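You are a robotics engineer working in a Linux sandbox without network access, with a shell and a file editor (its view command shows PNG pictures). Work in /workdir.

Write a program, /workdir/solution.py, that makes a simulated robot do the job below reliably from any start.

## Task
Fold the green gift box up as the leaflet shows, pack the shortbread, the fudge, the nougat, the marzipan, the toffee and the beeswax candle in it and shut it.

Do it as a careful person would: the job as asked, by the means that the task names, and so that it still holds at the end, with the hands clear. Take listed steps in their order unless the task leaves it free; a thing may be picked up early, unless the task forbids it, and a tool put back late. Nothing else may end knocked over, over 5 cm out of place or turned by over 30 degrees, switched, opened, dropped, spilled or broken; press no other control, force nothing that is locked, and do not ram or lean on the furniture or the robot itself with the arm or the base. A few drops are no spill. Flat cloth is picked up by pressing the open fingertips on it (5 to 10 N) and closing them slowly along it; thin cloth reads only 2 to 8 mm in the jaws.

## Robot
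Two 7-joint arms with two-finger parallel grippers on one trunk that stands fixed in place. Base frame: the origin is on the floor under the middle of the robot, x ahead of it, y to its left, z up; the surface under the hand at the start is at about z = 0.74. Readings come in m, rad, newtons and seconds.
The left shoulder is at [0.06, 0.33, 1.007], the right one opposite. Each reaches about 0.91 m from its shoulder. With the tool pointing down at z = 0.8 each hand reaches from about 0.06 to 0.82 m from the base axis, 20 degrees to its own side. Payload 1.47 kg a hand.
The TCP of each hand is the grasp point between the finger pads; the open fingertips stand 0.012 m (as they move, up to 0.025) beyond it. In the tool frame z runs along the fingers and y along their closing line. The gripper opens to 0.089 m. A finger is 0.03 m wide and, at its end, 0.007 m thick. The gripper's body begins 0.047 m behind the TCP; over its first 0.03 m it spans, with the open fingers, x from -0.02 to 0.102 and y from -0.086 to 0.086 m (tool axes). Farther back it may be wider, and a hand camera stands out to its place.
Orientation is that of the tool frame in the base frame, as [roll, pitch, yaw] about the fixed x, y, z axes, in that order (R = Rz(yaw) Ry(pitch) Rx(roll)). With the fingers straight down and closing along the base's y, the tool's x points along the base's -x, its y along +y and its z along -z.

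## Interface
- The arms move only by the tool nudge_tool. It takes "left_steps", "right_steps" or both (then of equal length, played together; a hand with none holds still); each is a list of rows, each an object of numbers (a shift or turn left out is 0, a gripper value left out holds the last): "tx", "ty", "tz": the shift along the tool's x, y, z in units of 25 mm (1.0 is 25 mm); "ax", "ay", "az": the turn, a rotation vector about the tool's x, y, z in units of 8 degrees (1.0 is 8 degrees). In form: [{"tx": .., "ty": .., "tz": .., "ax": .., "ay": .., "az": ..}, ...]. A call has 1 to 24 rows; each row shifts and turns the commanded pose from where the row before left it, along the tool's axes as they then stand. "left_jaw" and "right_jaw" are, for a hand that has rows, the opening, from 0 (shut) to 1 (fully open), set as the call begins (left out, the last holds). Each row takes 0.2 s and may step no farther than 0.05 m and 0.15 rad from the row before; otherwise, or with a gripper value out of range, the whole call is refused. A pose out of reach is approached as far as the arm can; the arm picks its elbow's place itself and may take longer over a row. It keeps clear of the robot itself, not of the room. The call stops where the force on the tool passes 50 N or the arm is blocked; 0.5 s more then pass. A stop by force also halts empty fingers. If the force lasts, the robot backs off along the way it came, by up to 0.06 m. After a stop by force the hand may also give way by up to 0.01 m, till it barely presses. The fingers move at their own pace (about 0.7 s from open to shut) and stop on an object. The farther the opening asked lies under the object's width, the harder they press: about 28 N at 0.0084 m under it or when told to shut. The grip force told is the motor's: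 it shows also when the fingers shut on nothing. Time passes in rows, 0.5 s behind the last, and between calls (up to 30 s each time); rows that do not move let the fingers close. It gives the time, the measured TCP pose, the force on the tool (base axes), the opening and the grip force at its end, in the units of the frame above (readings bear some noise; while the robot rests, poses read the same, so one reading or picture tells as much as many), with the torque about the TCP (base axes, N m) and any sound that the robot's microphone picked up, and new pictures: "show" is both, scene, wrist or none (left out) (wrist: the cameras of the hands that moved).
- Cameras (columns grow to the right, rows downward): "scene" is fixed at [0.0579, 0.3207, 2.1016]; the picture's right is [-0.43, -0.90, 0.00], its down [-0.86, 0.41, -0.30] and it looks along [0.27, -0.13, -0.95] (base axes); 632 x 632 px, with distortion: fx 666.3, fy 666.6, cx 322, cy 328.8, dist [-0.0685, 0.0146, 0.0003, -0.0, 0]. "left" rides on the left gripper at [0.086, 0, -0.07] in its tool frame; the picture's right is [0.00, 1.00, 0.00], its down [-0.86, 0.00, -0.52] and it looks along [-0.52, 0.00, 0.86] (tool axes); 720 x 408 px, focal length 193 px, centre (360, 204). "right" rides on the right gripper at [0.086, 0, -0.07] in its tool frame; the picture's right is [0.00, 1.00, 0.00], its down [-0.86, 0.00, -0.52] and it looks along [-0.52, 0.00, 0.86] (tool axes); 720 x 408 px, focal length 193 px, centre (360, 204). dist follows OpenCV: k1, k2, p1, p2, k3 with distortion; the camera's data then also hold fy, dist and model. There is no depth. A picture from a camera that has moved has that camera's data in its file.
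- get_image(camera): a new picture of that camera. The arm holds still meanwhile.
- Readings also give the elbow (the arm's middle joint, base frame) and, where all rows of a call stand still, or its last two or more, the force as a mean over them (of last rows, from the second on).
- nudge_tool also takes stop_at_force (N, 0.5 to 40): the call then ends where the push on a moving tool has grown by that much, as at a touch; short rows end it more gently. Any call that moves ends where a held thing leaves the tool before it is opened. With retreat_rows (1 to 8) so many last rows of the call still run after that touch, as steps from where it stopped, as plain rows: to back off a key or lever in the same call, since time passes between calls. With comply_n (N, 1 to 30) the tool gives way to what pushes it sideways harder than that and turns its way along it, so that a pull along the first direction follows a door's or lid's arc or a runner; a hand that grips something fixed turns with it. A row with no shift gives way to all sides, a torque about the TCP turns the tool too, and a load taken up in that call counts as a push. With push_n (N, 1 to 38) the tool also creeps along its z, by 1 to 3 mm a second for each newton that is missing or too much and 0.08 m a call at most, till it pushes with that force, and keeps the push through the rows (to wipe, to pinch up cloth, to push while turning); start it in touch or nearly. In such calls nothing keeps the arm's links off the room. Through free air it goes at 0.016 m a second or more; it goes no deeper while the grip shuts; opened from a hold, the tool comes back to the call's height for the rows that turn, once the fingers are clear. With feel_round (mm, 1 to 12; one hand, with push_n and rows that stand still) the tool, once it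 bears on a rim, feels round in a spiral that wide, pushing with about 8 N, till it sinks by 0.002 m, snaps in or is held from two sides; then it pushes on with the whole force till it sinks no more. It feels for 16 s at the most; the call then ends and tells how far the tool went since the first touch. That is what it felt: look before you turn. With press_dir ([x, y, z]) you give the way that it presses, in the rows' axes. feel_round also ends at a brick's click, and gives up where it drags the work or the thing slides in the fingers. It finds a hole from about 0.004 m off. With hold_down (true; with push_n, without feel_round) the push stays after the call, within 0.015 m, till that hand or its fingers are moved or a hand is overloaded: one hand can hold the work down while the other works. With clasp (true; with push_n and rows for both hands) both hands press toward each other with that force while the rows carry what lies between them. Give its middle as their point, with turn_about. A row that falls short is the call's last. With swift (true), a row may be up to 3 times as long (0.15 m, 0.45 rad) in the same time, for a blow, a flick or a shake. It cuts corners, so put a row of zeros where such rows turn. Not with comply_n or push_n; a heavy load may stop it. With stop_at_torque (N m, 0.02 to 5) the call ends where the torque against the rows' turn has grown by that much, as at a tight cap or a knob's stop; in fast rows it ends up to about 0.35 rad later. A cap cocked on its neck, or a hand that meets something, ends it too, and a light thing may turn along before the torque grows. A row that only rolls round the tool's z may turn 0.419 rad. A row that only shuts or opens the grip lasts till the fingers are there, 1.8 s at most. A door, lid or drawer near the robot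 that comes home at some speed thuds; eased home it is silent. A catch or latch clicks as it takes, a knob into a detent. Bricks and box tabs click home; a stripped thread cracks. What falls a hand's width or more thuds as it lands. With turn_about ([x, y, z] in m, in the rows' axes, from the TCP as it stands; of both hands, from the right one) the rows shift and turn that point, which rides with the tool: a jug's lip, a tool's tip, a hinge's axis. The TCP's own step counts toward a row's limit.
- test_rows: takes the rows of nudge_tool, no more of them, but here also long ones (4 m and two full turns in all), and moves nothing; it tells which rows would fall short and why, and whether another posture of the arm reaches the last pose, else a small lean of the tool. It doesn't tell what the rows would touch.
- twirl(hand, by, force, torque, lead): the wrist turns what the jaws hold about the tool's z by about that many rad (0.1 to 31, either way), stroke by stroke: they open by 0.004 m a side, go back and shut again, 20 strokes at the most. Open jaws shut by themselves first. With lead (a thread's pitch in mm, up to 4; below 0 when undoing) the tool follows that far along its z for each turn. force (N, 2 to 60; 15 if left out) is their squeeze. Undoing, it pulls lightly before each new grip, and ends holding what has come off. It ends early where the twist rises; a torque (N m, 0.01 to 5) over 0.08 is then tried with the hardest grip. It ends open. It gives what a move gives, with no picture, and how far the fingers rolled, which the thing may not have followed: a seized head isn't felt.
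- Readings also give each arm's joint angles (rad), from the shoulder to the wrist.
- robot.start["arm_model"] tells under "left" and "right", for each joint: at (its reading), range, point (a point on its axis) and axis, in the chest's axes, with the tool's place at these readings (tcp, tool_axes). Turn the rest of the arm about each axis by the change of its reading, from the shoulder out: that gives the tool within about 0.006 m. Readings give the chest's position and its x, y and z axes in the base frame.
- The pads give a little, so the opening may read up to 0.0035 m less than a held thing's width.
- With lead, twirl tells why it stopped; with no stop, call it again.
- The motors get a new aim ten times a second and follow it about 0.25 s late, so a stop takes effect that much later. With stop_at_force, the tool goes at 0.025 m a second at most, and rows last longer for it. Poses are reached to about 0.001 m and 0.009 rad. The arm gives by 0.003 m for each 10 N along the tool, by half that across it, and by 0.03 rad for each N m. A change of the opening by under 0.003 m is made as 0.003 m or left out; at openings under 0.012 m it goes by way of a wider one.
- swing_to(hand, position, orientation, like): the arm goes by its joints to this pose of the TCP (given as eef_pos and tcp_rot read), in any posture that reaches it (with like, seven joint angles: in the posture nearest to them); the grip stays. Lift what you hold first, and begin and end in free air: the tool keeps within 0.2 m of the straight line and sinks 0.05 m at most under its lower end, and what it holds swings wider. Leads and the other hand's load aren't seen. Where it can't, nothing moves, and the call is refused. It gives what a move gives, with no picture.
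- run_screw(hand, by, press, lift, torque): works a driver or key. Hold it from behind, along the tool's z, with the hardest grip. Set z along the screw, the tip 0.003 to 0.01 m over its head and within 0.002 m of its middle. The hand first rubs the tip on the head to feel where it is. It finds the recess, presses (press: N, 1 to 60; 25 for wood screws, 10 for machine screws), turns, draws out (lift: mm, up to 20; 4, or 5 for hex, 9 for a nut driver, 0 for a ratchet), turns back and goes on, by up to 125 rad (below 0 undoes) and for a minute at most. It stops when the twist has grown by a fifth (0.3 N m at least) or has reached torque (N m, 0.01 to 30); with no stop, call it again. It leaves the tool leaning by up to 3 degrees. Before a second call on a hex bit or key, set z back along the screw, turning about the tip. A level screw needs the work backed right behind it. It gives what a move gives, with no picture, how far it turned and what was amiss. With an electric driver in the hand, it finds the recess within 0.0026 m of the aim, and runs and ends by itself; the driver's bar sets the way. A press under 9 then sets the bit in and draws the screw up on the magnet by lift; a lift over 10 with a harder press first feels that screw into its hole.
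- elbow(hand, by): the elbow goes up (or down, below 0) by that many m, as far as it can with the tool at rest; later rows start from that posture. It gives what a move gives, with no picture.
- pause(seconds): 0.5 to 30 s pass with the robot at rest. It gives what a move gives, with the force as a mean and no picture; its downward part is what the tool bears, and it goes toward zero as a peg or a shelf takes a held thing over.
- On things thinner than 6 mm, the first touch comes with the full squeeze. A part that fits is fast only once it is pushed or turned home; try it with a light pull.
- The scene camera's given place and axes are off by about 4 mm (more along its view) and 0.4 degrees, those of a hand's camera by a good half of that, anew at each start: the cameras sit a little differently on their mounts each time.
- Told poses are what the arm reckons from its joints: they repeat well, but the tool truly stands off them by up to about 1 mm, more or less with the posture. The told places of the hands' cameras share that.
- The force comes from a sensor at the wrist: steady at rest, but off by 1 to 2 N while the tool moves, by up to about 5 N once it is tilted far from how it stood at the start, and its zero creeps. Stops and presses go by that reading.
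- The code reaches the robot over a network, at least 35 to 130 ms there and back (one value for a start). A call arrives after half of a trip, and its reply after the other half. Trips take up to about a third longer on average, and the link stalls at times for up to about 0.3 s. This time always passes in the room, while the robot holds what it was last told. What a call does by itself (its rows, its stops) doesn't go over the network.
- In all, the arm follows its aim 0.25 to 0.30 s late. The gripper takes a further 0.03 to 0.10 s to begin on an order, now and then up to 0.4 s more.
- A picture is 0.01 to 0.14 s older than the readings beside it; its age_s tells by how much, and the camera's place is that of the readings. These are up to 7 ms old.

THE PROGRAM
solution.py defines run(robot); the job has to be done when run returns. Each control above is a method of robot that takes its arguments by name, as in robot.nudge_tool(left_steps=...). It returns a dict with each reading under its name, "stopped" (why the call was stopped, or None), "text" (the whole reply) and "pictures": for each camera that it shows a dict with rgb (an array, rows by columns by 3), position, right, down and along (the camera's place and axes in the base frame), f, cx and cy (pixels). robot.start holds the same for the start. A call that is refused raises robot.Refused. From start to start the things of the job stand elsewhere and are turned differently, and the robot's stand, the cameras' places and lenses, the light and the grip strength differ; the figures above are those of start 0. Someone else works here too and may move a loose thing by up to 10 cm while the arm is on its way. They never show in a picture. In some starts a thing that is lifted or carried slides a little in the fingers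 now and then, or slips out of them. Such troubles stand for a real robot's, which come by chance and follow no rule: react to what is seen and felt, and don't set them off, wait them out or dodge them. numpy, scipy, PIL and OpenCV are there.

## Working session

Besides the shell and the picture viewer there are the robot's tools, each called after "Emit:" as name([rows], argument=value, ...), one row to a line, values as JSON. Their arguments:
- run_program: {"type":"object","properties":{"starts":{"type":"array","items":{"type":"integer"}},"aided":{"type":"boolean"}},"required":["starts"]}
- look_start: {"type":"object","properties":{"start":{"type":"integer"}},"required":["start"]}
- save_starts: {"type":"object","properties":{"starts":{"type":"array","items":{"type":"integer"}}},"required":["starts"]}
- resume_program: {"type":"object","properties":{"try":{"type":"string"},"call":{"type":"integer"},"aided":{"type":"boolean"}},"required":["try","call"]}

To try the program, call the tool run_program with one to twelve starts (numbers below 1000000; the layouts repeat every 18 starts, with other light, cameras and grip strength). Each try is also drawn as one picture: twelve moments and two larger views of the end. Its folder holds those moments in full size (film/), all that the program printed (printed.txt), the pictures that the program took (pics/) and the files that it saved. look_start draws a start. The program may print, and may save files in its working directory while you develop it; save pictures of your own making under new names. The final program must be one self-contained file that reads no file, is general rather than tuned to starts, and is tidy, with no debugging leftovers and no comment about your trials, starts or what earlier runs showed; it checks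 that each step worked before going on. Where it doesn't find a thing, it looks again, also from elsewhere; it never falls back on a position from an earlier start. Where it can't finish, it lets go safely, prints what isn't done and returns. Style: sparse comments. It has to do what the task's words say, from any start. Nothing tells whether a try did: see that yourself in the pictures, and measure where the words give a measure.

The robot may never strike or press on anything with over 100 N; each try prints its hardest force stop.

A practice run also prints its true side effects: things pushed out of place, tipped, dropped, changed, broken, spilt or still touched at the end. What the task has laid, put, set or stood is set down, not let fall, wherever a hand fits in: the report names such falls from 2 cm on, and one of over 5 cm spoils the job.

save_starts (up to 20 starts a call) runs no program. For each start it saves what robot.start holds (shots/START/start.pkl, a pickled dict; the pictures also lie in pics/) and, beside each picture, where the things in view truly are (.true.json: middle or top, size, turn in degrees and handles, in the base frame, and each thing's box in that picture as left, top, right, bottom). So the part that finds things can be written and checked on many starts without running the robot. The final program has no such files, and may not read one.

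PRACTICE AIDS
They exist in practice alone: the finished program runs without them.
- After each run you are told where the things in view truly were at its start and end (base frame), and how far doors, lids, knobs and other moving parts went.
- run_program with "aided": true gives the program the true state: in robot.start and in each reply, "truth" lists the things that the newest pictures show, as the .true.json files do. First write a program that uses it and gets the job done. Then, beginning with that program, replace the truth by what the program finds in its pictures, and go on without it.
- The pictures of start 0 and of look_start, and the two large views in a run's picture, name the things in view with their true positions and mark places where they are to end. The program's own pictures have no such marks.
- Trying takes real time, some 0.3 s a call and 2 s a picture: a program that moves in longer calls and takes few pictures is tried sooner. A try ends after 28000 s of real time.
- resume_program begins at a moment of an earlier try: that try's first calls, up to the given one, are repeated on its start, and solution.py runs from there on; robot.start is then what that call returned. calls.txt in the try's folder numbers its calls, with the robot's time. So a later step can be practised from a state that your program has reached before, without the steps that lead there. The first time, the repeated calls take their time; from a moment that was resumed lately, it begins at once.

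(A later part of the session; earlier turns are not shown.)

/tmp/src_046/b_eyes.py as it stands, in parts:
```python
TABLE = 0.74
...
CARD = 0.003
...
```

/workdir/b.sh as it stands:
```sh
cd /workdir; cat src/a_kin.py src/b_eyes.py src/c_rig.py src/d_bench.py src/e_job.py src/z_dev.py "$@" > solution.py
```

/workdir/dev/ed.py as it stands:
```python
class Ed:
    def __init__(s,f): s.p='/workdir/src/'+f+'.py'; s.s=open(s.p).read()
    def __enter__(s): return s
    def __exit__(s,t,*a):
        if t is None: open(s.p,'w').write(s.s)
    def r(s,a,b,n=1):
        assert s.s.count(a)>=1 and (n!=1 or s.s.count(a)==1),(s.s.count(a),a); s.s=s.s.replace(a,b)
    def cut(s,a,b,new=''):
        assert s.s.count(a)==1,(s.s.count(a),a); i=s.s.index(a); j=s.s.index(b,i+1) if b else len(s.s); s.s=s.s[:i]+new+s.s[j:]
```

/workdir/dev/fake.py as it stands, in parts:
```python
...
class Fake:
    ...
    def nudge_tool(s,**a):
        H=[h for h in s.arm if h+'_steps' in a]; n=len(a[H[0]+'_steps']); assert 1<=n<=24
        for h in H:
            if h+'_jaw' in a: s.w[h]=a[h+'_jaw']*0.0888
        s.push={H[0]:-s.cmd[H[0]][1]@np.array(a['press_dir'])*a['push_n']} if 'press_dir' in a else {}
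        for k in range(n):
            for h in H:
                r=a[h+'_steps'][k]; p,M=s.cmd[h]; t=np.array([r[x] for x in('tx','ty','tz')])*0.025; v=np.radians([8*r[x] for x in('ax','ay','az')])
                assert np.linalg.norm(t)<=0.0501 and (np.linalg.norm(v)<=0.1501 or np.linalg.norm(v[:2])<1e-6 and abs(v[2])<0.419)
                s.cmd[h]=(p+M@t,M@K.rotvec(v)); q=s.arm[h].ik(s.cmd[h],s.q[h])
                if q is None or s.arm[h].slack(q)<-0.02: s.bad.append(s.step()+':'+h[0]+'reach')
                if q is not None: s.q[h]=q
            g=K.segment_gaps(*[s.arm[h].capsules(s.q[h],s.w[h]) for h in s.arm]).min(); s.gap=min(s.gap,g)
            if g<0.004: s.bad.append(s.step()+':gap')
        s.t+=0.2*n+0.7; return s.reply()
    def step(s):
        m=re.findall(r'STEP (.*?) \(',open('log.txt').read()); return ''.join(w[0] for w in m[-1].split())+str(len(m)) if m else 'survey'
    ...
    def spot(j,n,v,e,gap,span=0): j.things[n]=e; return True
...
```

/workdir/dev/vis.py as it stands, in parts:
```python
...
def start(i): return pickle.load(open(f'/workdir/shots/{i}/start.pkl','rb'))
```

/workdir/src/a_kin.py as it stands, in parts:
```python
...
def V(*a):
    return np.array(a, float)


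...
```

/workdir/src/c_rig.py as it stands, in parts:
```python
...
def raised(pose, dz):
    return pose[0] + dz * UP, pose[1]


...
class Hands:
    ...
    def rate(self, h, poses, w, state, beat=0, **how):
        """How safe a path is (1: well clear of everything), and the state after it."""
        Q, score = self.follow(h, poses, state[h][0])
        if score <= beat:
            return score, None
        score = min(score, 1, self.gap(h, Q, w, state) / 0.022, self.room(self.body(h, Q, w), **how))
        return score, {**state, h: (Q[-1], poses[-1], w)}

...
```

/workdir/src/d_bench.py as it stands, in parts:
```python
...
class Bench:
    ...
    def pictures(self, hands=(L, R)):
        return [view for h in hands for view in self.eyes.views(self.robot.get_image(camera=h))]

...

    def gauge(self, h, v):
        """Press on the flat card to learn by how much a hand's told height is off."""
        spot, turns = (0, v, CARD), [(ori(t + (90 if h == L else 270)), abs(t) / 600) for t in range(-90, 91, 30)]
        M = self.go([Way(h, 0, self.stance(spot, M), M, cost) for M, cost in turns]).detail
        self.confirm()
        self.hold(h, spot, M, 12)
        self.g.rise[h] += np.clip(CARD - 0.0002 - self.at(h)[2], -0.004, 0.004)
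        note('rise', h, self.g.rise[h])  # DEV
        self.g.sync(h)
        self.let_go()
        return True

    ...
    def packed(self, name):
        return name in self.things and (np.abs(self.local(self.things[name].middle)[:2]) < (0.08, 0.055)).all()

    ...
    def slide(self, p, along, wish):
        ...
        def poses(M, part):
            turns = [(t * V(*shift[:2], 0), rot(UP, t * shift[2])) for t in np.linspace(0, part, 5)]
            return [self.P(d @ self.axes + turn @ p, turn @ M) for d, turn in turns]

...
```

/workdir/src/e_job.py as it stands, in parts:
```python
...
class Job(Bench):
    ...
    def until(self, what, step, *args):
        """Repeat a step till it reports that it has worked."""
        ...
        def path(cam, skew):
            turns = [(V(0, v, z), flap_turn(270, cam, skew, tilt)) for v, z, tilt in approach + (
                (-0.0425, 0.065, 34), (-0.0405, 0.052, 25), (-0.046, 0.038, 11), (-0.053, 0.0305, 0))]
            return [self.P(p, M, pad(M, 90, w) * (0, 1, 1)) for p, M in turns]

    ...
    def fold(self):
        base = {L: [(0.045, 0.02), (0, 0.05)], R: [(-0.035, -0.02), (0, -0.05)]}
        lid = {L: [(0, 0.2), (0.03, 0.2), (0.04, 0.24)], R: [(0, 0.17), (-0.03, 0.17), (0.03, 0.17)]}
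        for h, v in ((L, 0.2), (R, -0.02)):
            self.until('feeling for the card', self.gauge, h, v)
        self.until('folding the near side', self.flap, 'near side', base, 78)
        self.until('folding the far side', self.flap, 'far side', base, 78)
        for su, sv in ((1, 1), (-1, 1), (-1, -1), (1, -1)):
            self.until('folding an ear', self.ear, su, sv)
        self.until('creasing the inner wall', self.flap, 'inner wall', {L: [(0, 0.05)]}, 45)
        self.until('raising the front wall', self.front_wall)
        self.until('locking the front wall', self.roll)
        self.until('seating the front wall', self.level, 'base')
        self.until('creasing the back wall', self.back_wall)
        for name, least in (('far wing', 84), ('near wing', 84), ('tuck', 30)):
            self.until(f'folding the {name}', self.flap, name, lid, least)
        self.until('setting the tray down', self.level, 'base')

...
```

View /workdir/pics/m.png

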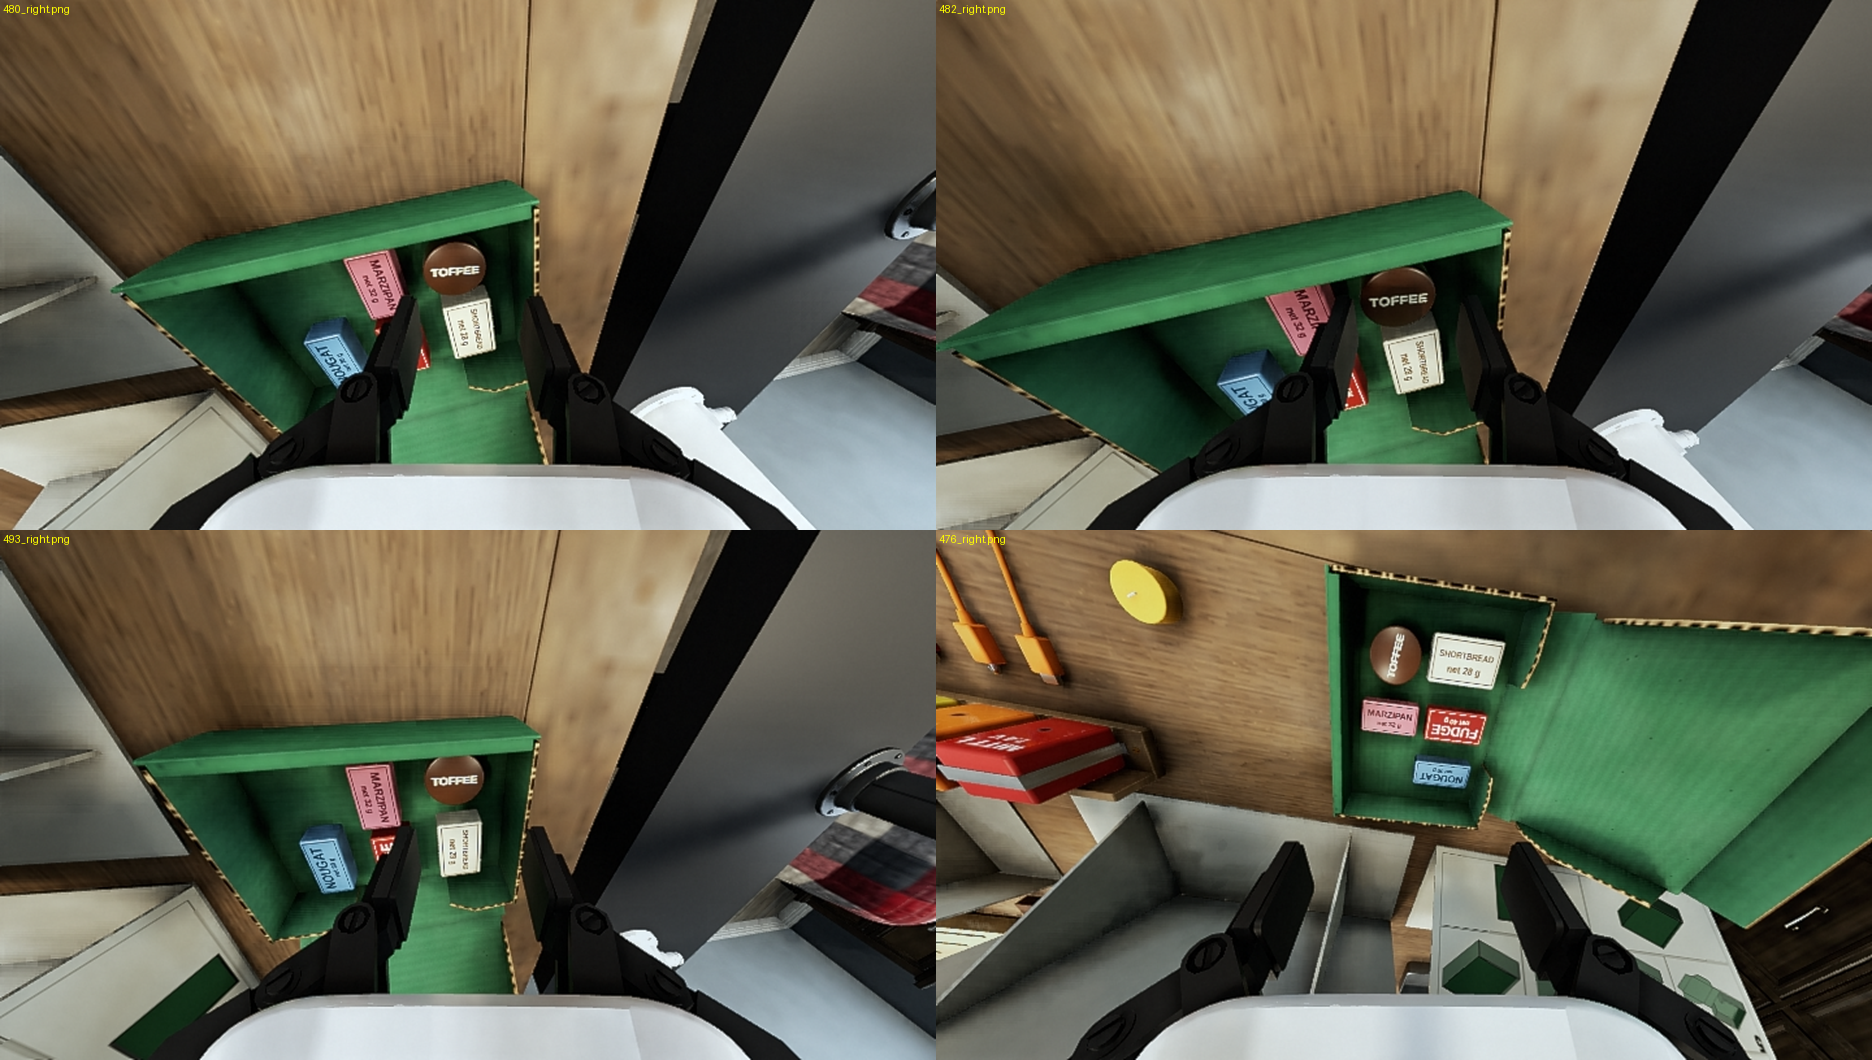

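```bash
cd /workdir; cat > /tmp/e4.py <<'E'
import sys; sys.path.insert(0,'/workdir/dev')
from ed import Ed
with Ed('e_job') as e:
    e.r('''            if not self.spot(name, self.pictures([h]), planned, 0.012):''','''            if not self.packed(name) and not self.spot(name, self.pictures([h]), planned, 0.012):''')
    e.r('''            pose = raised((thing.middle + turn @ (p - planned.middle), turn @ M), height + CARD * self.packed(name))''',
        '''            pose = V(*thing.middle[:2], TABLE + CARD * self.packed(name) + height) + turn @ (p - planned.middle), turn @ M''')
E
python /tmp/e4.py; sh b.sh; export OMP_NUM_THREADS=1; timeout 570 python dev/fake.py 0 2 4 5 7 10 11 13 15 17
```

```text
0 t=733 n=307+147 cpu=28 gap=0.020 LRLR|L|R|R|(.44,.28,7)RL|L|R/.15|R|L|R|R|RL|(.45,.19,7)RLR|R|L|L/.40|L|LR|RR/.18R/.19R|RRRR|RRR/.35R|RRRR|RRRR|RRRRR|LLR []
2 t=750 n=304+141 cpu=31 gap=0.017 LRLR|L|R|R|(.36,.22,9)L|L|R|R|R|R|R|RL|(.41,.13,9)RLR|R|L|R/.40|L|LR|RRRR|RRRR|RRRR|RRRR|RRRR|RRRRR|LLR []
4 t=737 n=308+145 cpu=30 gap=0.015 LRLR|L|R|R|(.37,.22,2)RL|L|R|R|R.54|R/.20|R|RL|(.40,.11,6)RLR|R|L|R/.40|L|LR|RRRR|RRR/.26R|RRRR|RRRR|RRRR|RRRRR|LLR []
5 t=61 n=26+22 cpu=6 gap=0.154 LR/.22LR/.16|L| FAILED there is no free way for a hand []
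7 t=727 n=307+145 cpu=29 gap=0.016 LRLR|L|R|R|(.37,.15,2)RL|L|R|R|R|R|R|RL|(.41,.06,6)LLR|R|L/.20|R/.22|L|LR|RRR/.15R|RRRR|RRRR|RRRR|RR/.18R/.30R|RRRRR|LLR []
10 t=710 n=304+145 cpu=28 gap=0.012 LRLR|L|R|R|(.37,.16,4)RL|L|R|R|R|R|R|RL|(.40,.07,8)LLR|R|L/.20|R/.22|L|LR|RRRR|RRRR|RRRR|RRRR|RR/.22RR|RRR/.27RR|LLR []
11 t=62 n=26+22 cpu=7 gap=0.149 LR/.22LR/.16|L| FAILED there is no free way for a hand []
13 t=728 n=308+147 cpu=27 gap=0.017 LRLR|L|R|R|(.45,.22,9)LL|L|R|R|L|R|R|RL|(.45,.11,9)RLR|R|L|R/.20|L|LR|RRRR|RRRR|RRR/.19R|RRRR|RRRR|RR/.22RRR|LLR ['sttd17:rreach']
15 t=703 n=300+143 cpu=45 gap=0.017 LRLR|L|R|R|(.45,.12,0)RL|L|L|R|R|R|R|RL|(.45,.03,4)RLR|R|L|R|L|LR|RRRR|RRRR|RRRR|RRRR|RRRR|RR/.22R/.17RR|LLR []
17 t=725 n=300+141 cpu=33 gap=0.008 LRLR|L|R|R|(.40,.21,2)L|L|R|R|R.59|R|R|RL|(.41,.11,2)RLR|R|L|R/.20|L|LR|RRRR|RRRR|RR/.18RR|RRR/.31R|RRRR|RRRRR|LLR []
```

```bash
cd /workdir; cat > /tmp/e5.py <<'E'
import sys; sys.path.insert(0,'/workdir/dev')
from ed import Ed
with Ed('e_job') as e:
    e.r('''        for h, v in ((L, 0.2), (R, -0.02)):
            self.until('feeling for the card', self.gauge, h, v)''','''        for h, spot in ((L, (0, 0.2, CARD)), (R, (-0.06, -0.11, CARD))):
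            self.until('feeling for the card', self.gauge, h, spot)''')
with Ed('d_bench') as e:
    e.r('def gauge(self, h, v):','def gauge(self, h, spot):')
    e.r('spot, turns = (0, v, CARD), [','turns = [')
s=open('/workdir/dev/fake.py').read()
s=s.replace("s.bad.append(s.step()+':'+h[0]+'reach')","s.bad.append(s.step()+':'+h[0]+'reach'); open('log.txt2','a').write(f'{s.n} {k} {q} {s.cmd[h][0]}\\n')")
open('/workdir/dev/fake.py','w').write(s)
E
python /tmp/e5.py; sh b.sh; export OMP_NUM_THREADS=1; timeout 570 python dev/fake.py 5 11 13 1 3 6 8 9 12 14 16 7; cat /tmp/dry/*/log.txt2
```

```text
5 t=712 n=303+147 cpu=29 gap=0.016 LR/.22LR/.16|L|R|R|(.54,.22,9)RL|L|L|R|L|R|R|RL|(.55,.12,5)LLR|R|L|R/.22|L|LR|RRRR|RRRR|RR/.34R/.35R|RRR/.21R|RRRR|RR/.43R/.29RR|LLR []
11 t=674 n=297+147 cpu=23 gap=0.020 LR/.22LR/.16|L|R|R|(.53,.21,10)RL|L|L|R|L|R|R|RL|(.53,.12,10)RLR|R|L|R/.20|L|LR|RRRR|RRRR|RRRR|RRRR|RR/.22RR|RR/.18RRR|LLR []
13 t=728 n=308+147 cpu=26 gap=0.017 LRLR|L|R|R|(.45,.22,9)LL|L|R|R|L|R|R|RL|(.45,.11,9)RLR|R|L|R/.20|L|LR|RRRR|RRRR|RRR/.19R|RRRR|RRRR|RR/.22RRR|LLR ['sttd17:rreach']
1 t=677 n=298+145 cpu=24 gap=0.017 LRLR|L|R|R|(.45,.17,4)RL|L|R|R|R|R|R|RL|(.46,.06,4)RLR|R|L|R|L|LR|RRR/.15R|RRRR|RRRR|RRRR|RRRR|RR/.22RRR|LLR []
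3 t=711 n=303+145 cpu=36 gap=0.008 LRLR|L|R|R|(.40,.16,6)RL|L|R|R|R|R|R|RL|(.43,.08,6)RLR|R|L|R/.20|L|LR|RRRR|RRRR|RRRR|RRRR|RRRR|RRRRR|LLR []
6 t=733 n=308+147 cpu=25 gap=0.015 LRLR|L|R|R|(.47,.24,5)RL|L|L|R|L|R|R|RL|(.46,.13,5)RLR|R|L|R|L|LR|RRR/.16R|RRRR|RRRR|RRRR|RRRR|RRRRR|LLR []
8 t=686 n=297+143 cpu=27 gap=0.016 LRLR|L|R|R|(.45,.11,7)LL|L|L|R|R|R|R|RL|(.45,.04,7)RLR|R|L|R|L|LR|RRRR|RRRR|RR/.22RR|RRRR|RRRR|RRRRR|LLR []
9 t=688 n=298+147 cpu=29 gap=0.016 LRLR|L|R|R|(.54,.20,6)RL|L|L|R|L|R|R|RL|(.49,.13,6)LLR|R|L|R/.22|L|LR|RRRR|RRRR|RRRR|RR/.22RR|RRRR|RR/.38RRR|LLR []
12 t=663 n=293+143 cpu=27 gap=0.016 LRLR|L|R|R|(.49,.16,4)RL|L|L|R|R|R|R|RL|(.49,.06,4)LLR|R|L|R|L|LR|RRRR|RR/.22R/.20R|RRR/.16R|RR/.22RR|RRRR|RRRRR|LLR []
14 t=689 n=299+145 cpu=28 gap=0.016 LRLR|L|R|R|(.46,.21,5)RL|L|R|R|R|R|R|RL|(.48,.10,5)LLR|R|L|R|L|LR|RRR/.29R|RRRR|RRRR|RRRR|RRRR|RR/.18RRR|LLR []
16 t=705 n=302+147 cpu=27 gap=0.021 LRLR|L|R|R|(.52,.22,4)RL|L|L|R|L|R|R|RL|(.52,.12,8)LLR|R|L|R|L|LR|RRRR|RR/.22R/.17R|RRRR|RRRR|RR/.18RR|RRRRR|LLR ['ptm21:rreach']
7 t=736 n=309+145 cpu=29 gap=0.016 LRLR|L|R|R|(.37,.15,2)RL|L|R|R|R|R|R|RL|(.41,.06,6)LLR|R|L/.20|R/.22|L|LR|RRR/.15R|RRRR|RRRR|RRRR|RR/.18R/.30R|RRRRR|LLR []
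201 1 [0.76  1.159 0.259 0.512 0.34  1.436 2.232] [0.453 0.288 0.919]
244 2 None [0.567 0.153 0.95 ]
```

```bash
cd /workdir; cat > /tmp/e6.py <<'E'
import sys; sys.path.insert(0,'/workdir/dev')
from ed import Ed
with Ed('c_rig') as e:
    e.r('''                score, after = self.rate(h, way[1:] + [goal], w, state, best[0], fingers=floor < clear)''',
    '''                ahead = way if way[0][0][2] > start[0][2] + 0.035 else way[1:]
                score, after = self.rate(h, ahead + [goal], w, state, best[0], fingers=floor < clear)''')
E
python /tmp/e6.py; rm /tmp/dry/*/log.txt2; sh b.sh; export OMP_NUM_THREADS=1; timeout 570 python dev/fake.py 13 16 5 9 0 2; cat /tmp/dry/*/log.txt2; cp -r src /tmp/src_052
```

```text
13 t=728 n=308+147 cpu=28 gap=0.017 LRLR|L|R|R|(.45,.22,9)LL|L|R|R|L|R|R|RL|(.45,.11,9)RLR|R|L|R/.20|L|LR|RRRR|RRRR|RRR/.19R|RRRR|RRRR|RR/.22RRR|LLR []
16 t=705 n=302+147 cpu=28 gap=0.021 LRLR|L|R|R|(.52,.22,4)RL|L|L|R|L|R|R|RL|(.52,.12,8)LLR|R|L|R|L|LR|RRRR|RR/.22R/.17R|RRRR|RRRR|RR/.18RR|RRRRR|LLR []
5 t=712 n=303+147 cpu=30 gap=0.016 LR/.22LR/.16|L|R|R|(.54,.22,9)RL|L|L|R|L|R|R|RL|(.55,.12,5)LLR|R|L|R/.22|L|LR|RRRR|RRRR|RR/.34R/.35R|RRR/.21R|RRRR|RR/.43R/.29RR|LLR []
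9 t=688 n=298+147 cpu=31 gap=0.016 LRLR|L|R|R|(.54,.20,6)RL|L|L|R|L|R|R|RL|(.49,.13,6)LLR|R|L|R/.22|L|LR|RRRR|RRRR|RRRR|RR/.22RR|RRRR|RR/.38RRR|LLR []
0 t=733 n=307+147 cpu=28 gap=0.020 LRLR|L|R|R|(.44,.28,7)RL|L|R/.15|R|L|R|R|RL|(.45,.19,7)RLR|R|L|L/.40|L|LR|RR/.18R/.19R|RRRR|RRR/.35R|RRRR|RRRR|RRRRR|LLR []
2 t=750 n=304+141 cpu=30 gap=0.017 LRLR|L|R|R|(.36,.22,9)L|L|R|R|R|R|R|RL|(.41,.13,9)RLR|R|L|R/.40|L|LR|RRRR|RRRR|RRRR|RRRR|RRRR|RRRRR|LLR []
cat: '/tmp/dry/*/log.txt2': No such file or directory
```

Emit:
run_program(starts=[61,64,65,72,73,74,75,77,78,80,88,89], aided=true)

```text
start 61: the program ran to its end; ended at 807 s after 509 calls; force stops 0; side effects: none; picture: runs/052_start61/film.png
truly, at the start (base frame, m): green gift box middle [0.354, 0.166, 0.741], turned -2.0 degrees; shortbread middle [0.314, -0.097, 0.75], turned -147.0 degrees; green gift box inside top [0.354, 0.167, 0.743], turned -2.0 degrees; fudge middle [0.464, -0.114, 0.75], turned -67.0 degrees; nougat middle [0.28, -0.19, 0.75], turned -99.0 degrees; marzipan middle [0.386, -0.088, 0.749], turned 73.0 degrees; toffee middle [0.544, -0.119, 0.749], turned 79.0 degrees; beeswax candle middle [0.385, -0.18, 0.75], turned -57.0 degrees; orange flat plug middle [0.457, -0.288, 0.745], turned -86.0 degrees; brushroll leaflet middle [0.682, -0.111, 0.873], turned 94.0 degrees; orange round plug middle [0.46, -0.334, 0.746], turned -86.0 degrees; red flat plug middle [0.463, -0.387, 0.745], turned -86.0 degrees; red round plug middle [0.466, -0.433, 0.746], turned -86.0 degrees; green gift box right side middle [0.474, 0.162, 0.741], turned to 0.0 degrees (shut 90.0, open 0.0); orange charging lead middle [0.359, -0.317, 0.742]; green gift box right back ear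 middle [0.477, 0.262, 0.741], turned to 0.0 degrees (shut 90.0, open 0.0)
truly, at the end (base frame, m): orange charging lead middle [0.359, -0.317, 0.742]; orange flat plug middle [0.457, -0.288, 0.745], turned -86.0 degrees; orange round plug middle [0.46, -0.334, 0.746], turned -86.0 degrees; red charging lead middle [0.366, -0.417, 0.742]; red flat plug middle [0.463, -0.387, 0.745], turned -86.0 degrees; green gift box wall top middle [0.428, -0.019, 0.79], turned to 89.1 degrees (shut 90.0, open 0.0); red round plug middle [0.466, -0.433, 0.746], turned -86.0 degrees; green gift box front wall middle [0.428, -0.023, 0.766], turned to 89.4 degrees (shut 90.0, open 0.0); green gift box inner wall middle [0.427, -0.015, 0.766], turned to 90.1 degrees (shut 90.0, open 0.0); green gift box lid flap middle [0.427, -0.011, 0.771], turned to 87.3 degrees (shut 90.0, open 0.0); green gift box right front ear middle [0.495, -0.01, 0.766], turned to 89.6 degrees (shut 90.0, open 0.0); yellow flat plug middle [0.469, -0.487, 0.745], turned -86.0 degrees; green gift box left side middle [0.322, 0.041, 0.766], turned to 89.2 degrees (shut 90.0, open 0.0); green gift box left lid wing middle [0.328, 0.046, 0.772], turned to 93.5 degrees (shut 90.0, open 0.0); green gift box lid middle [0.417, 0.061, 0.79], turned to 92.2 degrees (shut 90.0, open 0.0); gift box leaflet middle [0.667, 0.339, 0.873], turned -88.0 degrees
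truly, parts that move: green gift box right side turns from 90 (shut) to 0 (open) degrees: 0 at the start, 0 to 158.7 on the way, 89.2 at the end; green gift box right back ear turns from 90 (shut) to 0 (open) degrees: 0 at the start, -71.1 to 172 on the way, 89.4 at the end; green gift box back wall turns from 90 (shut) to 0 (open) degrees: -0 at the start, -0.1 to 90.5 on the way, 87.3 at the end; green gift box right front ear turns from 90 (shut) to 0 (open) degrees: -0 at the start, -71.1 to 155 on the way, 89.6 at the end; green gift box front wall turns from 90 (shut) to 0 (open) degrees: -0 at the start, -0 to 90.6 on the way, 89.4 at the end; green gift box right lid wing turns from 90 (shut) to 0 (open) degrees: 0 at the start, 0 to 167.2 on the way, 94.3 at the end; green gift box lid turns from 90 (shut) to 0 (open) degrees: 0 at the start, -0.2 to 92.2 on the way, 92.2 at the end; green gift box left lid wing turns from 90 (shut) to 0 (open) degrees: 0 at the start, 0 to 167.7 on the way, 93.5 at the end

start 64: the program ran to its end; ended at 901 s after 542 calls; force stops 2, the hardest at 50 N; side effects: none; picture: runs/052_start64/film.png
truly, at the start (base frame, m): green gift box middle [0.367, 0.178, 0.741], turned -4.0 degrees; shortbread middle [0.367, -0.261, 0.75], turned 132.0 degrees; green gift box inside top [0.368, 0.18, 0.743], turned -4.0 degrees; fudge middle [0.27, -0.115, 0.75], turned 99.0 degrees; nougat middle [0.416, -0.073, 0.75], turned -156.0 degrees; marzipan middle [0.339, -0.072, 0.749], turned -76.0 degrees; toffee middle [0.464, -0.201, 0.749], turned 78.0 degrees; beeswax candle middle [0.246, -0.261, 0.75], turned -135.0 degrees; green gift box right side middle [0.488, 0.169, 0.741], turned to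 0.0 degrees (shut 90.0, open 0.0); green gift box right front ear middle [0.48, 0.067, 0.741], turned to -0.0 degrees (shut 90.0, open 0.0); green gift box front wall middle [0.36, 0.077, 0.741], turned to -0.0 degrees (shut 90.0, open 0.0); orange flat plug middle [0.412, -0.351, 0.745], turned -91.0 degrees; green gift box wall top middle [0.358, 0.05, 0.741], turned to -0.0 degrees (shut 90.0, open 0.0); green gift box right back ear middle [0.495, 0.269, 0.741], turned to 0.0 degrees (shut 90.0, open 0.0); green gift box inner wall middle [0.357, 0.023, 0.741], turned to 0.0 degrees (shut 90.0, open 0.0); gift box leaflet middle [0.658, 0.259, 0.873], turned -86.0 degrees
truly, at the end (base frame, m): orange flat plug middle [0.412, -0.351, 0.745], turned -91.0 degrees; orange charging lead middle [0.313, -0.373, 0.742]; orange round plug middle [0.412, -0.397, 0.746], turned -91.0 degrees; red flat plug middle [0.411, -0.451, 0.745], turned -91.0 degrees; green gift box wall top middle [0.407, -0.01, 0.79], turned to 86.4 degrees (shut 90.0, open 0.0); green gift box front wall middle [0.407, -0.013, 0.766], turned to 89.4 degrees (shut 90.0, open 0.0); green gift box inner wall middle [0.406, -0.006, 0.766], turned to 92.8 degrees (shut 90.0, open 0.0); red charging lead middle [0.311, -0.473, 0.742]; green gift box lid flap middle [0.406, -0.002, 0.771], turned to 87.2 degrees (shut 90.0, open 0.0); red round plug middle [0.41, -0.497, 0.746], turned -91.0 degrees; brushroll leaflet middle [0.65, -0.192, 0.873], turned 89.0 degrees; green gift box left side middle [0.301, 0.05, 0.766], turned to 90.4 degrees (shut 90.0, open 0.0); green gift box left lid wing middle [0.306, 0.055, 0.772], turned to 93.2 degrees (shut 90.0, open 0.0); green gift box lid middle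 [0.396, 0.07, 0.79], turned to 92.2 degrees (shut 90.0, open 0.0); yellow flat plug middle [0.409, -0.551, 0.745], turned -91.0 degrees; green gift box right lid wing middle [0.487, 0.079, 0.772], turned to 93.4 degrees (shut 90.0, open 0.0)
truly, parts that move: green gift box right side turns from 90 (shut) to 0 (open) degrees: 0 at the start, 0 to 159.1 on the way, 90.5 at the end; green gift box right front ear turns from 90 (shut) to 0 (open) degrees: -0 at the start, -72.8 to 158.2 on the way, 89.6 at the end; green gift box front wall turns from 90 (shut) to 0 (open) degrees: -0 at the start, -0 to 90.6 on the way, 89.4 at the end; green gift box wall top turns from 90 (shut) to 0 (open) degrees: -0 at the start, -0 to 87.9 on the way, 86.4 at the end; green gift box right back ear turns from 90 (shut) to 0 (open) degrees: 0 at the start, -72.8 to 172 on the way, 89.4 at the end; green gift box inner wall turns from 90 (shut) to 0 (open) degrees: 0 at the start, 0 to 131.9 on the way, 92.8 at the end; green gift box right lid wing turns from 90 (shut) to 0 (open) degrees: 0 at the start, 0 to 167.2 on the way, 93.4 at the end; green gift box back wall turns from 90 (shut) to 0 (open) degrees: -0 at the start, -0.2 to 90.5 on the way, 87.3 at the end

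start 65: the program ran to its end; ended at 835 s after 521 calls; force stops 0; side effects: none; picture: runs/052_start65/film.png
truly, at the start (base frame, m): green gift box middle [0.569, 0.21, 0.741], turned 34.0 degrees; shortbread middle [0.523, -0.231, 0.75], turned 151.0 degrees; green gift box inside top [0.568, 0.211, 0.743], turned 34.0 degrees; fudge middle [0.487, -0.125, 0.75], turned 158.0 degrees; nougat middle [0.412, -0.136, 0.75], turned 113.0 degrees; marzipan middle [0.487, -0.019, 0.749], turned -14.0 degrees; toffee middle [0.637, -0.226, 0.749], turned -133.0 degrees; beeswax candle middle [0.617, -0.061, 0.75], turned 61.0 degrees; orange flat plug middle [0.56, -0.316, 0.745], turned -95.0 degrees; orange charging lead middle [0.46, -0.331, 0.742]; orange round plug middle [0.557, -0.362, 0.746], turned -95.0 degrees; green gift box left side middle [0.469, 0.143, 0.741], turned to -0.0 degrees (shut 90.0, open 0.0); red flat plug middle [0.552, -0.416, 0.745], turned -95.0 degrees; green gift box left back ear middle [0.414, 0.227, 0.741], turned to 0.0 degrees (shut 90.0, open 0.0); red charging lead middle [0.452, -0.431, 0.742]; green gift box left front ear middle [0.525, 0.058, 0.741], turned to -0.0 degrees (shut 90.0, open 0.0)
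truly, at the end (base frame, m): green gift box middle [0.513, 0.11, 0.741], turned 11.0 degrees; green gift box inside top [0.513, 0.112, 0.743], turned 11.0 degrees; orange charging lead middle [0.46, -0.331, 0.742]; red charging lead middle [0.452, -0.431, 0.742]; orange flat plug middle [0.56, -0.316, 0.745], turned -95.0 degrees; orange round plug middle [0.557, -0.362, 0.746], turned -95.0 degrees; red flat plug middle [0.552, -0.416, 0.745], turned -95.0 degrees; red round plug middle [0.549, -0.462, 0.746], turned -95.0 degrees; green gift box wall top middle [0.527, 0.038, 0.79], turned to 87.8 degrees (shut 90.0, open 0.0); green gift box front wall middle [0.528, 0.035, 0.766], turned to 89.4 degrees (shut 90.0, open 0.0); yellow flat plug middle [0.544, -0.516, 0.745], turned -95.0 degrees; green gift box inner wall middle [0.526, 0.042, 0.766], turned to 91.4 degrees (shut 90.0, open 0.0); green gift box lid flap middle [0.526, 0.046, 0.771], turned to 87.3 degrees (shut 90.0, open 0.0); green gift box left side middle [0.418, 0.092, 0.766], turned to 89.2 degrees (shut 90.0, open 0.0); green gift box left lid wing middle [0.423, 0.097, 0.772], turned to 93.9 degrees (shut 90.0, open 0.0); green gift box back wall middle [0.498, 0.187, 0.766], turned to 87.3 degrees (shut 90.0, open 0.0)
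truly, parts that move: green gift box left side turns from 90 (shut) to 0 (open) degrees: -0 at the start, -0 to 158.6 on the way, 89.2 at the end; green gift box left back ear turns from 90 (shut) to 0 (open) degrees: 0 at the start, -71.2 to 172 on the way, 89.4 at the end; green gift box left front ear turns from 90 (shut) to 0 (open) degrees: -0 at the start, -71.2 to 158.9 on the way, 89.6 at the end; green gift box back wall turns from 90 (shut) to 0 (open) degrees: -0 at the start, -0.3 to 90.5 on the way, 87.3 at the end; green gift box lid turns from 90 (shut) to 0 (open) degrees: -0 at the start, -0.2 to 92.2 on the way, 92.2 at the end; green gift box left lid wing turns from 90 (shut) to 0 (open) degrees: 0 at the start, -2.4 to 167.6 on the way, 93.9 at the end; green gift box lid flap turns from 90 (shut) to 0 (open) degrees: -0 at the start, -0 to 104.1 on the way, 87.3 at the end; green gift box right lid wing turns from 90 (shut) to 0 (open) degrees: 0 at the start, 0 to 167.9 on the way, 94 at the end

start 72: the program ran to its end; ended at 802 s after 501 calls; force stops 0; side effects: none; picture: runs/052_start72/film.png
truly, at the start (base frame, m): green gift box middle [0.46, 0.267, 0.741], turned -1.0 degrees; shortbread middle [0.56, 0.055, 0.75], turned 16.0 degrees; green gift box inside top [0.46, 0.269, 0.743], turned -1.0 degrees; fudge middle [0.412, -0.015, 0.75], turned -56.0 degrees; nougat middle [0.354, 0.07, 0.75], turned 158.0 degrees; marzipan middle [0.368, -0.113, 0.749], turned 147.0 degrees; toffee middle [0.466, -0.151, 0.749], turned -55.0 degrees; beeswax candle middle [0.502, -0.041, 0.75], turned 131.0 degrees; green gift box left side middle [0.339, 0.27, 0.741], turned to -0.0 degrees (shut 90.0,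 open 0.0); green gift box left front ear middle [0.337, 0.167, 0.741], turned to -0.0 degrees (shut 90.0, open 0.0); green gift box front wall middle [0.458, 0.166, 0.741], turned to -0.0 degrees (shut 90.0, open 0.0); green gift box wall top middle [0.457, 0.139, 0.741], turned to -0.0 degrees (shut 90.0, open 0.0); orange charging lead middle [0.447, -0.252, 0.742]; green gift box left back ear middle [0.342, 0.37, 0.741], turned to 0.0 degrees (shut 90.0, open 0.0); green gift box inner wall middle [0.457, 0.112, 0.741], turned to -0.0 degrees (shut 90.0, open 0.0); green gift box back wall middle [0.462, 0.368, 0.741], turned to -0.0 degrees (shut 90.0, open 0.0)
truly, at the end (base frame, m): green gift box middle [0.487, 0.159, 0.741], turned 12.0 degrees; orange charging lead middle [0.447, -0.252, 0.742]; red charging lead middle [0.458, -0.352, 0.742]; orange flat plug middle [0.543, -0.219, 0.745], turned -84.0 degrees; orange round plug middle [0.548, -0.265, 0.746], turned -84.0 degrees; red flat plug middle [0.554, -0.318, 0.745], turned -84.0 degrees; red round plug middle [0.559, -0.364, 0.746], turned -84.0 degrees; yellow flat plug middle [0.564, -0.418, 0.745], turned -84.0 degrees; green gift box back wall middle [0.471, 0.235, 0.766], turned to 87.3 degrees (shut 90.0, open 0.0); green gift box right back ear middle [0.54, 0.245, 0.766], turned to 89.4 degrees (shut 90.0, open 0.0); gift box leaflet middle [0.714, 0.408, 0.873], turned -82.0 degrees; green gift box wall top middle [0.503, 0.087, 0.79], turned to 87.6 degrees (shut 90.0, open 0.0); green gift box front wall middle [0.503, 0.083, 0.766], turned to 89.4 degrees (shut 90.0, open 0.0); green gift box inner wall middle [0.502, 0.09, 0.766], turned to 91.6 degrees (shut 90.0, open 0.0);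 green gift box lid flap middle [0.501, 0.095, 0.771], turned to 87.3 degrees (shut 90.0, open 0.0); green gift box lid middle [0.485, 0.166, 0.79], turned to 92.2 degrees (shut 90.0, open 0.0)
truly, parts that move: green gift box left side turns from 90 (shut) to 0 (open) degrees: -0 at the start, -0 to 158.5 on the way, 89.2 at the end; green gift box left front ear turns from 90 (shut) to 0 (open) degrees: -0 at the start, -70.7 to 153.8 on the way, 89.6 at the end; green gift box front wall turns from 90 (shut) to 0 (open) degrees: -0 at the start, -0 to 90.7 on the way, 89.4 at the end; green gift box wall top turns from 90 (shut) to 0 (open) degrees: -0 at the start, -0 to 88.6 on the way, 87.6 at the end; green gift box left back ear turns from 90 (shut) to 0 (open) degrees: 0 at the start, -70.7 to 168.2 on the way, 89.4 at the end; green gift box inner wall turns from 90 (shut) to 0 (open) degrees: -0 at the start, -0 to 126.3 on the way, 91.6 at the end; green gift box back wall turns from 90 (shut) to 0 (open) degrees: -0 at the start, -0.1 to 90.5 on the way, 87.3 at the end; green gift box right back ear turns from 90 (shut) to 0 (open) degrees: 0 at the start, -71.2 to 172 on the way, 89.4 at the end

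start 73: the program ran to its end; ended at 738 s after 488 calls; force stops 0; side effects: none; picture: runs/052_start73/film.png
truly, at the start (base frame, m): green gift box middle [0.505, 0.124, 0.741], turned -3.0 degrees; shortbread middle [0.5, -0.26, 0.75], turned -166.0 degrees; green gift box inside top [0.506, 0.126, 0.743], turned -3.0 degrees; fudge middle [0.384, -0.073, 0.75], turned 151.0 degrees; nougat middle [0.407, -0.262, 0.75], turned 117.0 degrees; marzipan middle [0.466, -0.13, 0.749], turned 106.0 degrees; toffee middle [0.534, -0.118, 0.749], turned 14.0 degrees; beeswax candle middle [0.572, -0.193, 0.75], turned 70.0 degrees; orange flat plug middle [0.535, -0.357, 0.745], turned -86.0 degrees; orange round plug middle [0.538, -0.403, 0.746], turned -86.0 degrees; orange charging lead middle [0.437, -0.386, 0.742]; red flat plug middle [0.541, -0.457, 0.745], turned -86.0 degrees; red round plug middle [0.544, -0.502, 0.746], turned -86.0 degrees; red charging lead middle [0.444, -0.486, 0.742]; brushroll leaflet middle [0.761, -0.18, 0.873], turned 94.0 degrees; green gift box left side middle [0.385, 0.132, 0.741], turned to 0.0 degrees (shut 90.0, open 0.0)
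truly, at the end (base frame, m): orange charging lead middle [0.437, -0.386, 0.742]; orange flat plug middle [0.535, -0.357, 0.745], turned -86.0 degrees; green gift box wall top middle [0.465, -0.012, 0.79], turned to 88.9 degrees (shut 90.0, open 0.0); orange round plug middle [0.538, -0.403, 0.746], turned -86.0 degrees; green gift box front wall middle [0.465, -0.016, 0.766], turned to 89.4 degrees (shut 90.0, open 0.0); green gift box inner wall middle [0.464, -0.008, 0.766], turned to 90.2 degrees (shut 90.0, open 0.0); green gift box lid flap middle [0.464, -0.004, 0.771], turned to 87.2 degrees (shut 90.0, open 0.0); red charging lead middle [0.444, -0.486, 0.742]; red flat plug middle [0.541, -0.457, 0.745], turned -86.0 degrees; green gift box right front ear middle [0.532, -0.007, 0.766], turned to 89.6 degrees (shut 90.0, open 0.0); green gift box left side middle [0.362, 0.054, 0.766], turned to 89.2 degrees (shut 90.0, open 0.0); green gift box left lid wing middle [0.368, 0.058, 0.772], turned to 92.4 degrees (shut 90.0, open 0.0); green gift box lid middle [0.458, 0.068, 0.79], turned to 92.3 degrees (shut 90.0, open 0.0); red round plug middle [0.544, -0.502, 0.746], turned -86.0 degrees; yellow flat plug middle [0.547, -0.556, 0.745], turned -86.0 degrees; green gift box right lid wing middle [0.55, 0.072, 0.772], turned to 92.3 degrees (shut 90.0, open 0.0)
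truly, parts that move: green gift box left side turns from 90 (shut) to 0 (open) degrees: 0 at the start, 0 to 159.4 on the way, 89.2 at the end; green gift box left back ear turns from 90 (shut) to 0 (open) degrees: 0 at the start, -73.5 to 172 on the way, 89.4 at the end; green gift box back wall turns from 90 (shut) to 0 (open) degrees: -0 at the start, -0.1 to 90.5 on the way, 87.3 at the end; green gift box left front ear turns from 90 (shut) to 0 (open) degrees: -0 at the start, -73.5 to 159.2 on the way, 89.6 at the end; green gift box front wall turns from 90 (shut) to 0 (open) degrees: -0 at the start, -0 to 90.6 on the way, 89.4 at the end; green gift box left lid wing turns from 90 (shut) to 0 (open) degrees: 0 at the start, 0 to 166.4 on the way, 92.4 at the end; green gift box lid turns from 90 (shut) to 0 (open) degrees: 0 at the start, 0 to 92.4 on the way, 92.3 at the end; green gift box lid flap turns from 90 (shut) to 0 (open) degrees: 0 at the start, 0 to 103.5 on the way, 87.2 at the end

start 74: the program ran to its end; ended at 882 s after 539 calls; force stops 2, the hardest at 50 N; side effects: none; picture: runs/052_start74/film.png
truly, at the start (base frame, m): green gift box middle [0.363, 0.218, 0.741], turned 9.0 degrees; shortbread middle [0.418, -0.008, 0.75], turned -18.0 degrees; green gift box inside top [0.363, 0.22, 0.743], turned 9.0 degrees; fudge middle [0.33, -0.045, 0.75], turned 142.0 degrees; nougat middle [0.365, -0.179, 0.75], turned -70.0 degrees; marzipan middle [0.43, -0.073, 0.749], turned -168.0 degrees; toffee middle [0.435, -0.15, 0.749], turned -155.0 degrees; beeswax candle middle [0.281, -0.147, 0.75], turned 12.0 degrees; red flat plug middle [0.438, -0.325, 0.745], turned -90.0 degrees; orange round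 plug middle [0.438, -0.271, 0.746], turned -90.0 degrees; red round plug middle [0.439, -0.371, 0.746], turned -90.0 degrees; orange flat plug middle [0.437, -0.225, 0.745], turned -90.0 degrees; yellow flat plug middle [0.439, -0.425, 0.745], turned -90.0 degrees; green gift box front wall middle [0.38, 0.119, 0.741], turned to -0.0 degrees (shut 90.0, open 0.0); green gift box right front ear middle [0.499, 0.136, 0.741], turned to -0.0 degrees (shut 90.0, open 0.0); green gift box wall top middle [0.384, 0.092, 0.741], turned to -0.0 degrees (shut 90.0, open 0.0)
truly, at the end (base frame, m): green gift box inside top [0.421, 0.12, 0.743], turned 2.0 degrees; orange charging lead middle [0.338, -0.249, 0.742]; orange round plug middle [0.438, -0.271, 0.746], turned -90.0 degrees; orange flat plug middle [0.437, -0.225, 0.745], turned -90.0 degrees; red charging lead middle [0.339, -0.349, 0.742]; red flat plug middle [0.438, -0.325, 0.745], turned -90.0 degrees; red round plug middle [0.439, -0.371, 0.746], turned -90.0 degrees; yellow flat plug middle [0.439, -0.425, 0.745], turned -90.0 degrees; green gift box wall top middle [0.424, 0.045, 0.79], turned to 87.6 degrees (shut 90.0, open 0.0); green gift box front wall middle [0.424, 0.041, 0.766], turned to 89.4 degrees (shut 90.0, open 0.0); green gift box inner wall middle [0.424, 0.048, 0.766], turned to 91.7 degrees (shut 90.0, open 0.0); green gift box lid flap middle [0.423, 0.053, 0.771], turned to 87.2 degrees (shut 90.0, open 0.0); green gift box right front ear middle [0.491, 0.047, 0.766], turned to 89.6 degrees (shut 90.0, open 0.0); green gift box back wall middle [0.418, 0.196, 0.766], turned to 87.3 degrees (shut 90.0, open 0.0); brushroll leaflet middle [0.672, -0.061, 0.873], turned 90.0 degrees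; green gift box right back ear middle [0.487, 0.194, 0.766], turned to 89.4 degrees (shut 90.0, open 0.0)
truly, parts that move: green gift box front wall turns from 90 (shut) to 0 (open) degrees: -0 at the start, -0 to 90.7 on the way, 89.4 at the end; green gift box right front ear turns from 90 (shut) to 0 (open) degrees: -0 at the start, -69.5 to 158.5 on the way, 89.6 at the end; green gift box wall top turns from 90 (shut) to 0 (open) degrees: -0 at the start, -0 to 89.1 on the way, 87.6 at the end; green gift box right side turns from 90 (shut) to 0 (open) degrees: 0 at the start, 0 to 158.2 on the way, 89.9 at the end; green gift box inner wall turns from 90 (shut) to 0 (open) degrees: -0 at the start, -0 to 133.2 on the way, 91.7 at the end; green gift box right back ear turns from 90 (shut) to 0 (open) degrees: 0 at the start, -69.4 to 172 on the way, 89.4 at the end; green gift box back wall turns from 90 (shut) to 0 (open) degrees: -0 at the start, -0.1 to 91.3 on the way, 87.3 at the end; green gift box right lid wing turns from 90 (shut) to 0 (open) degrees: 0 at the start, 0 to 167.8 on the way, 94.5 at the end

start 75: the program ran to its end; ended at 820 s after 523 calls; force stops 1, the hardest at 50 N; side effects: none; picture: runs/052_start75/film.png
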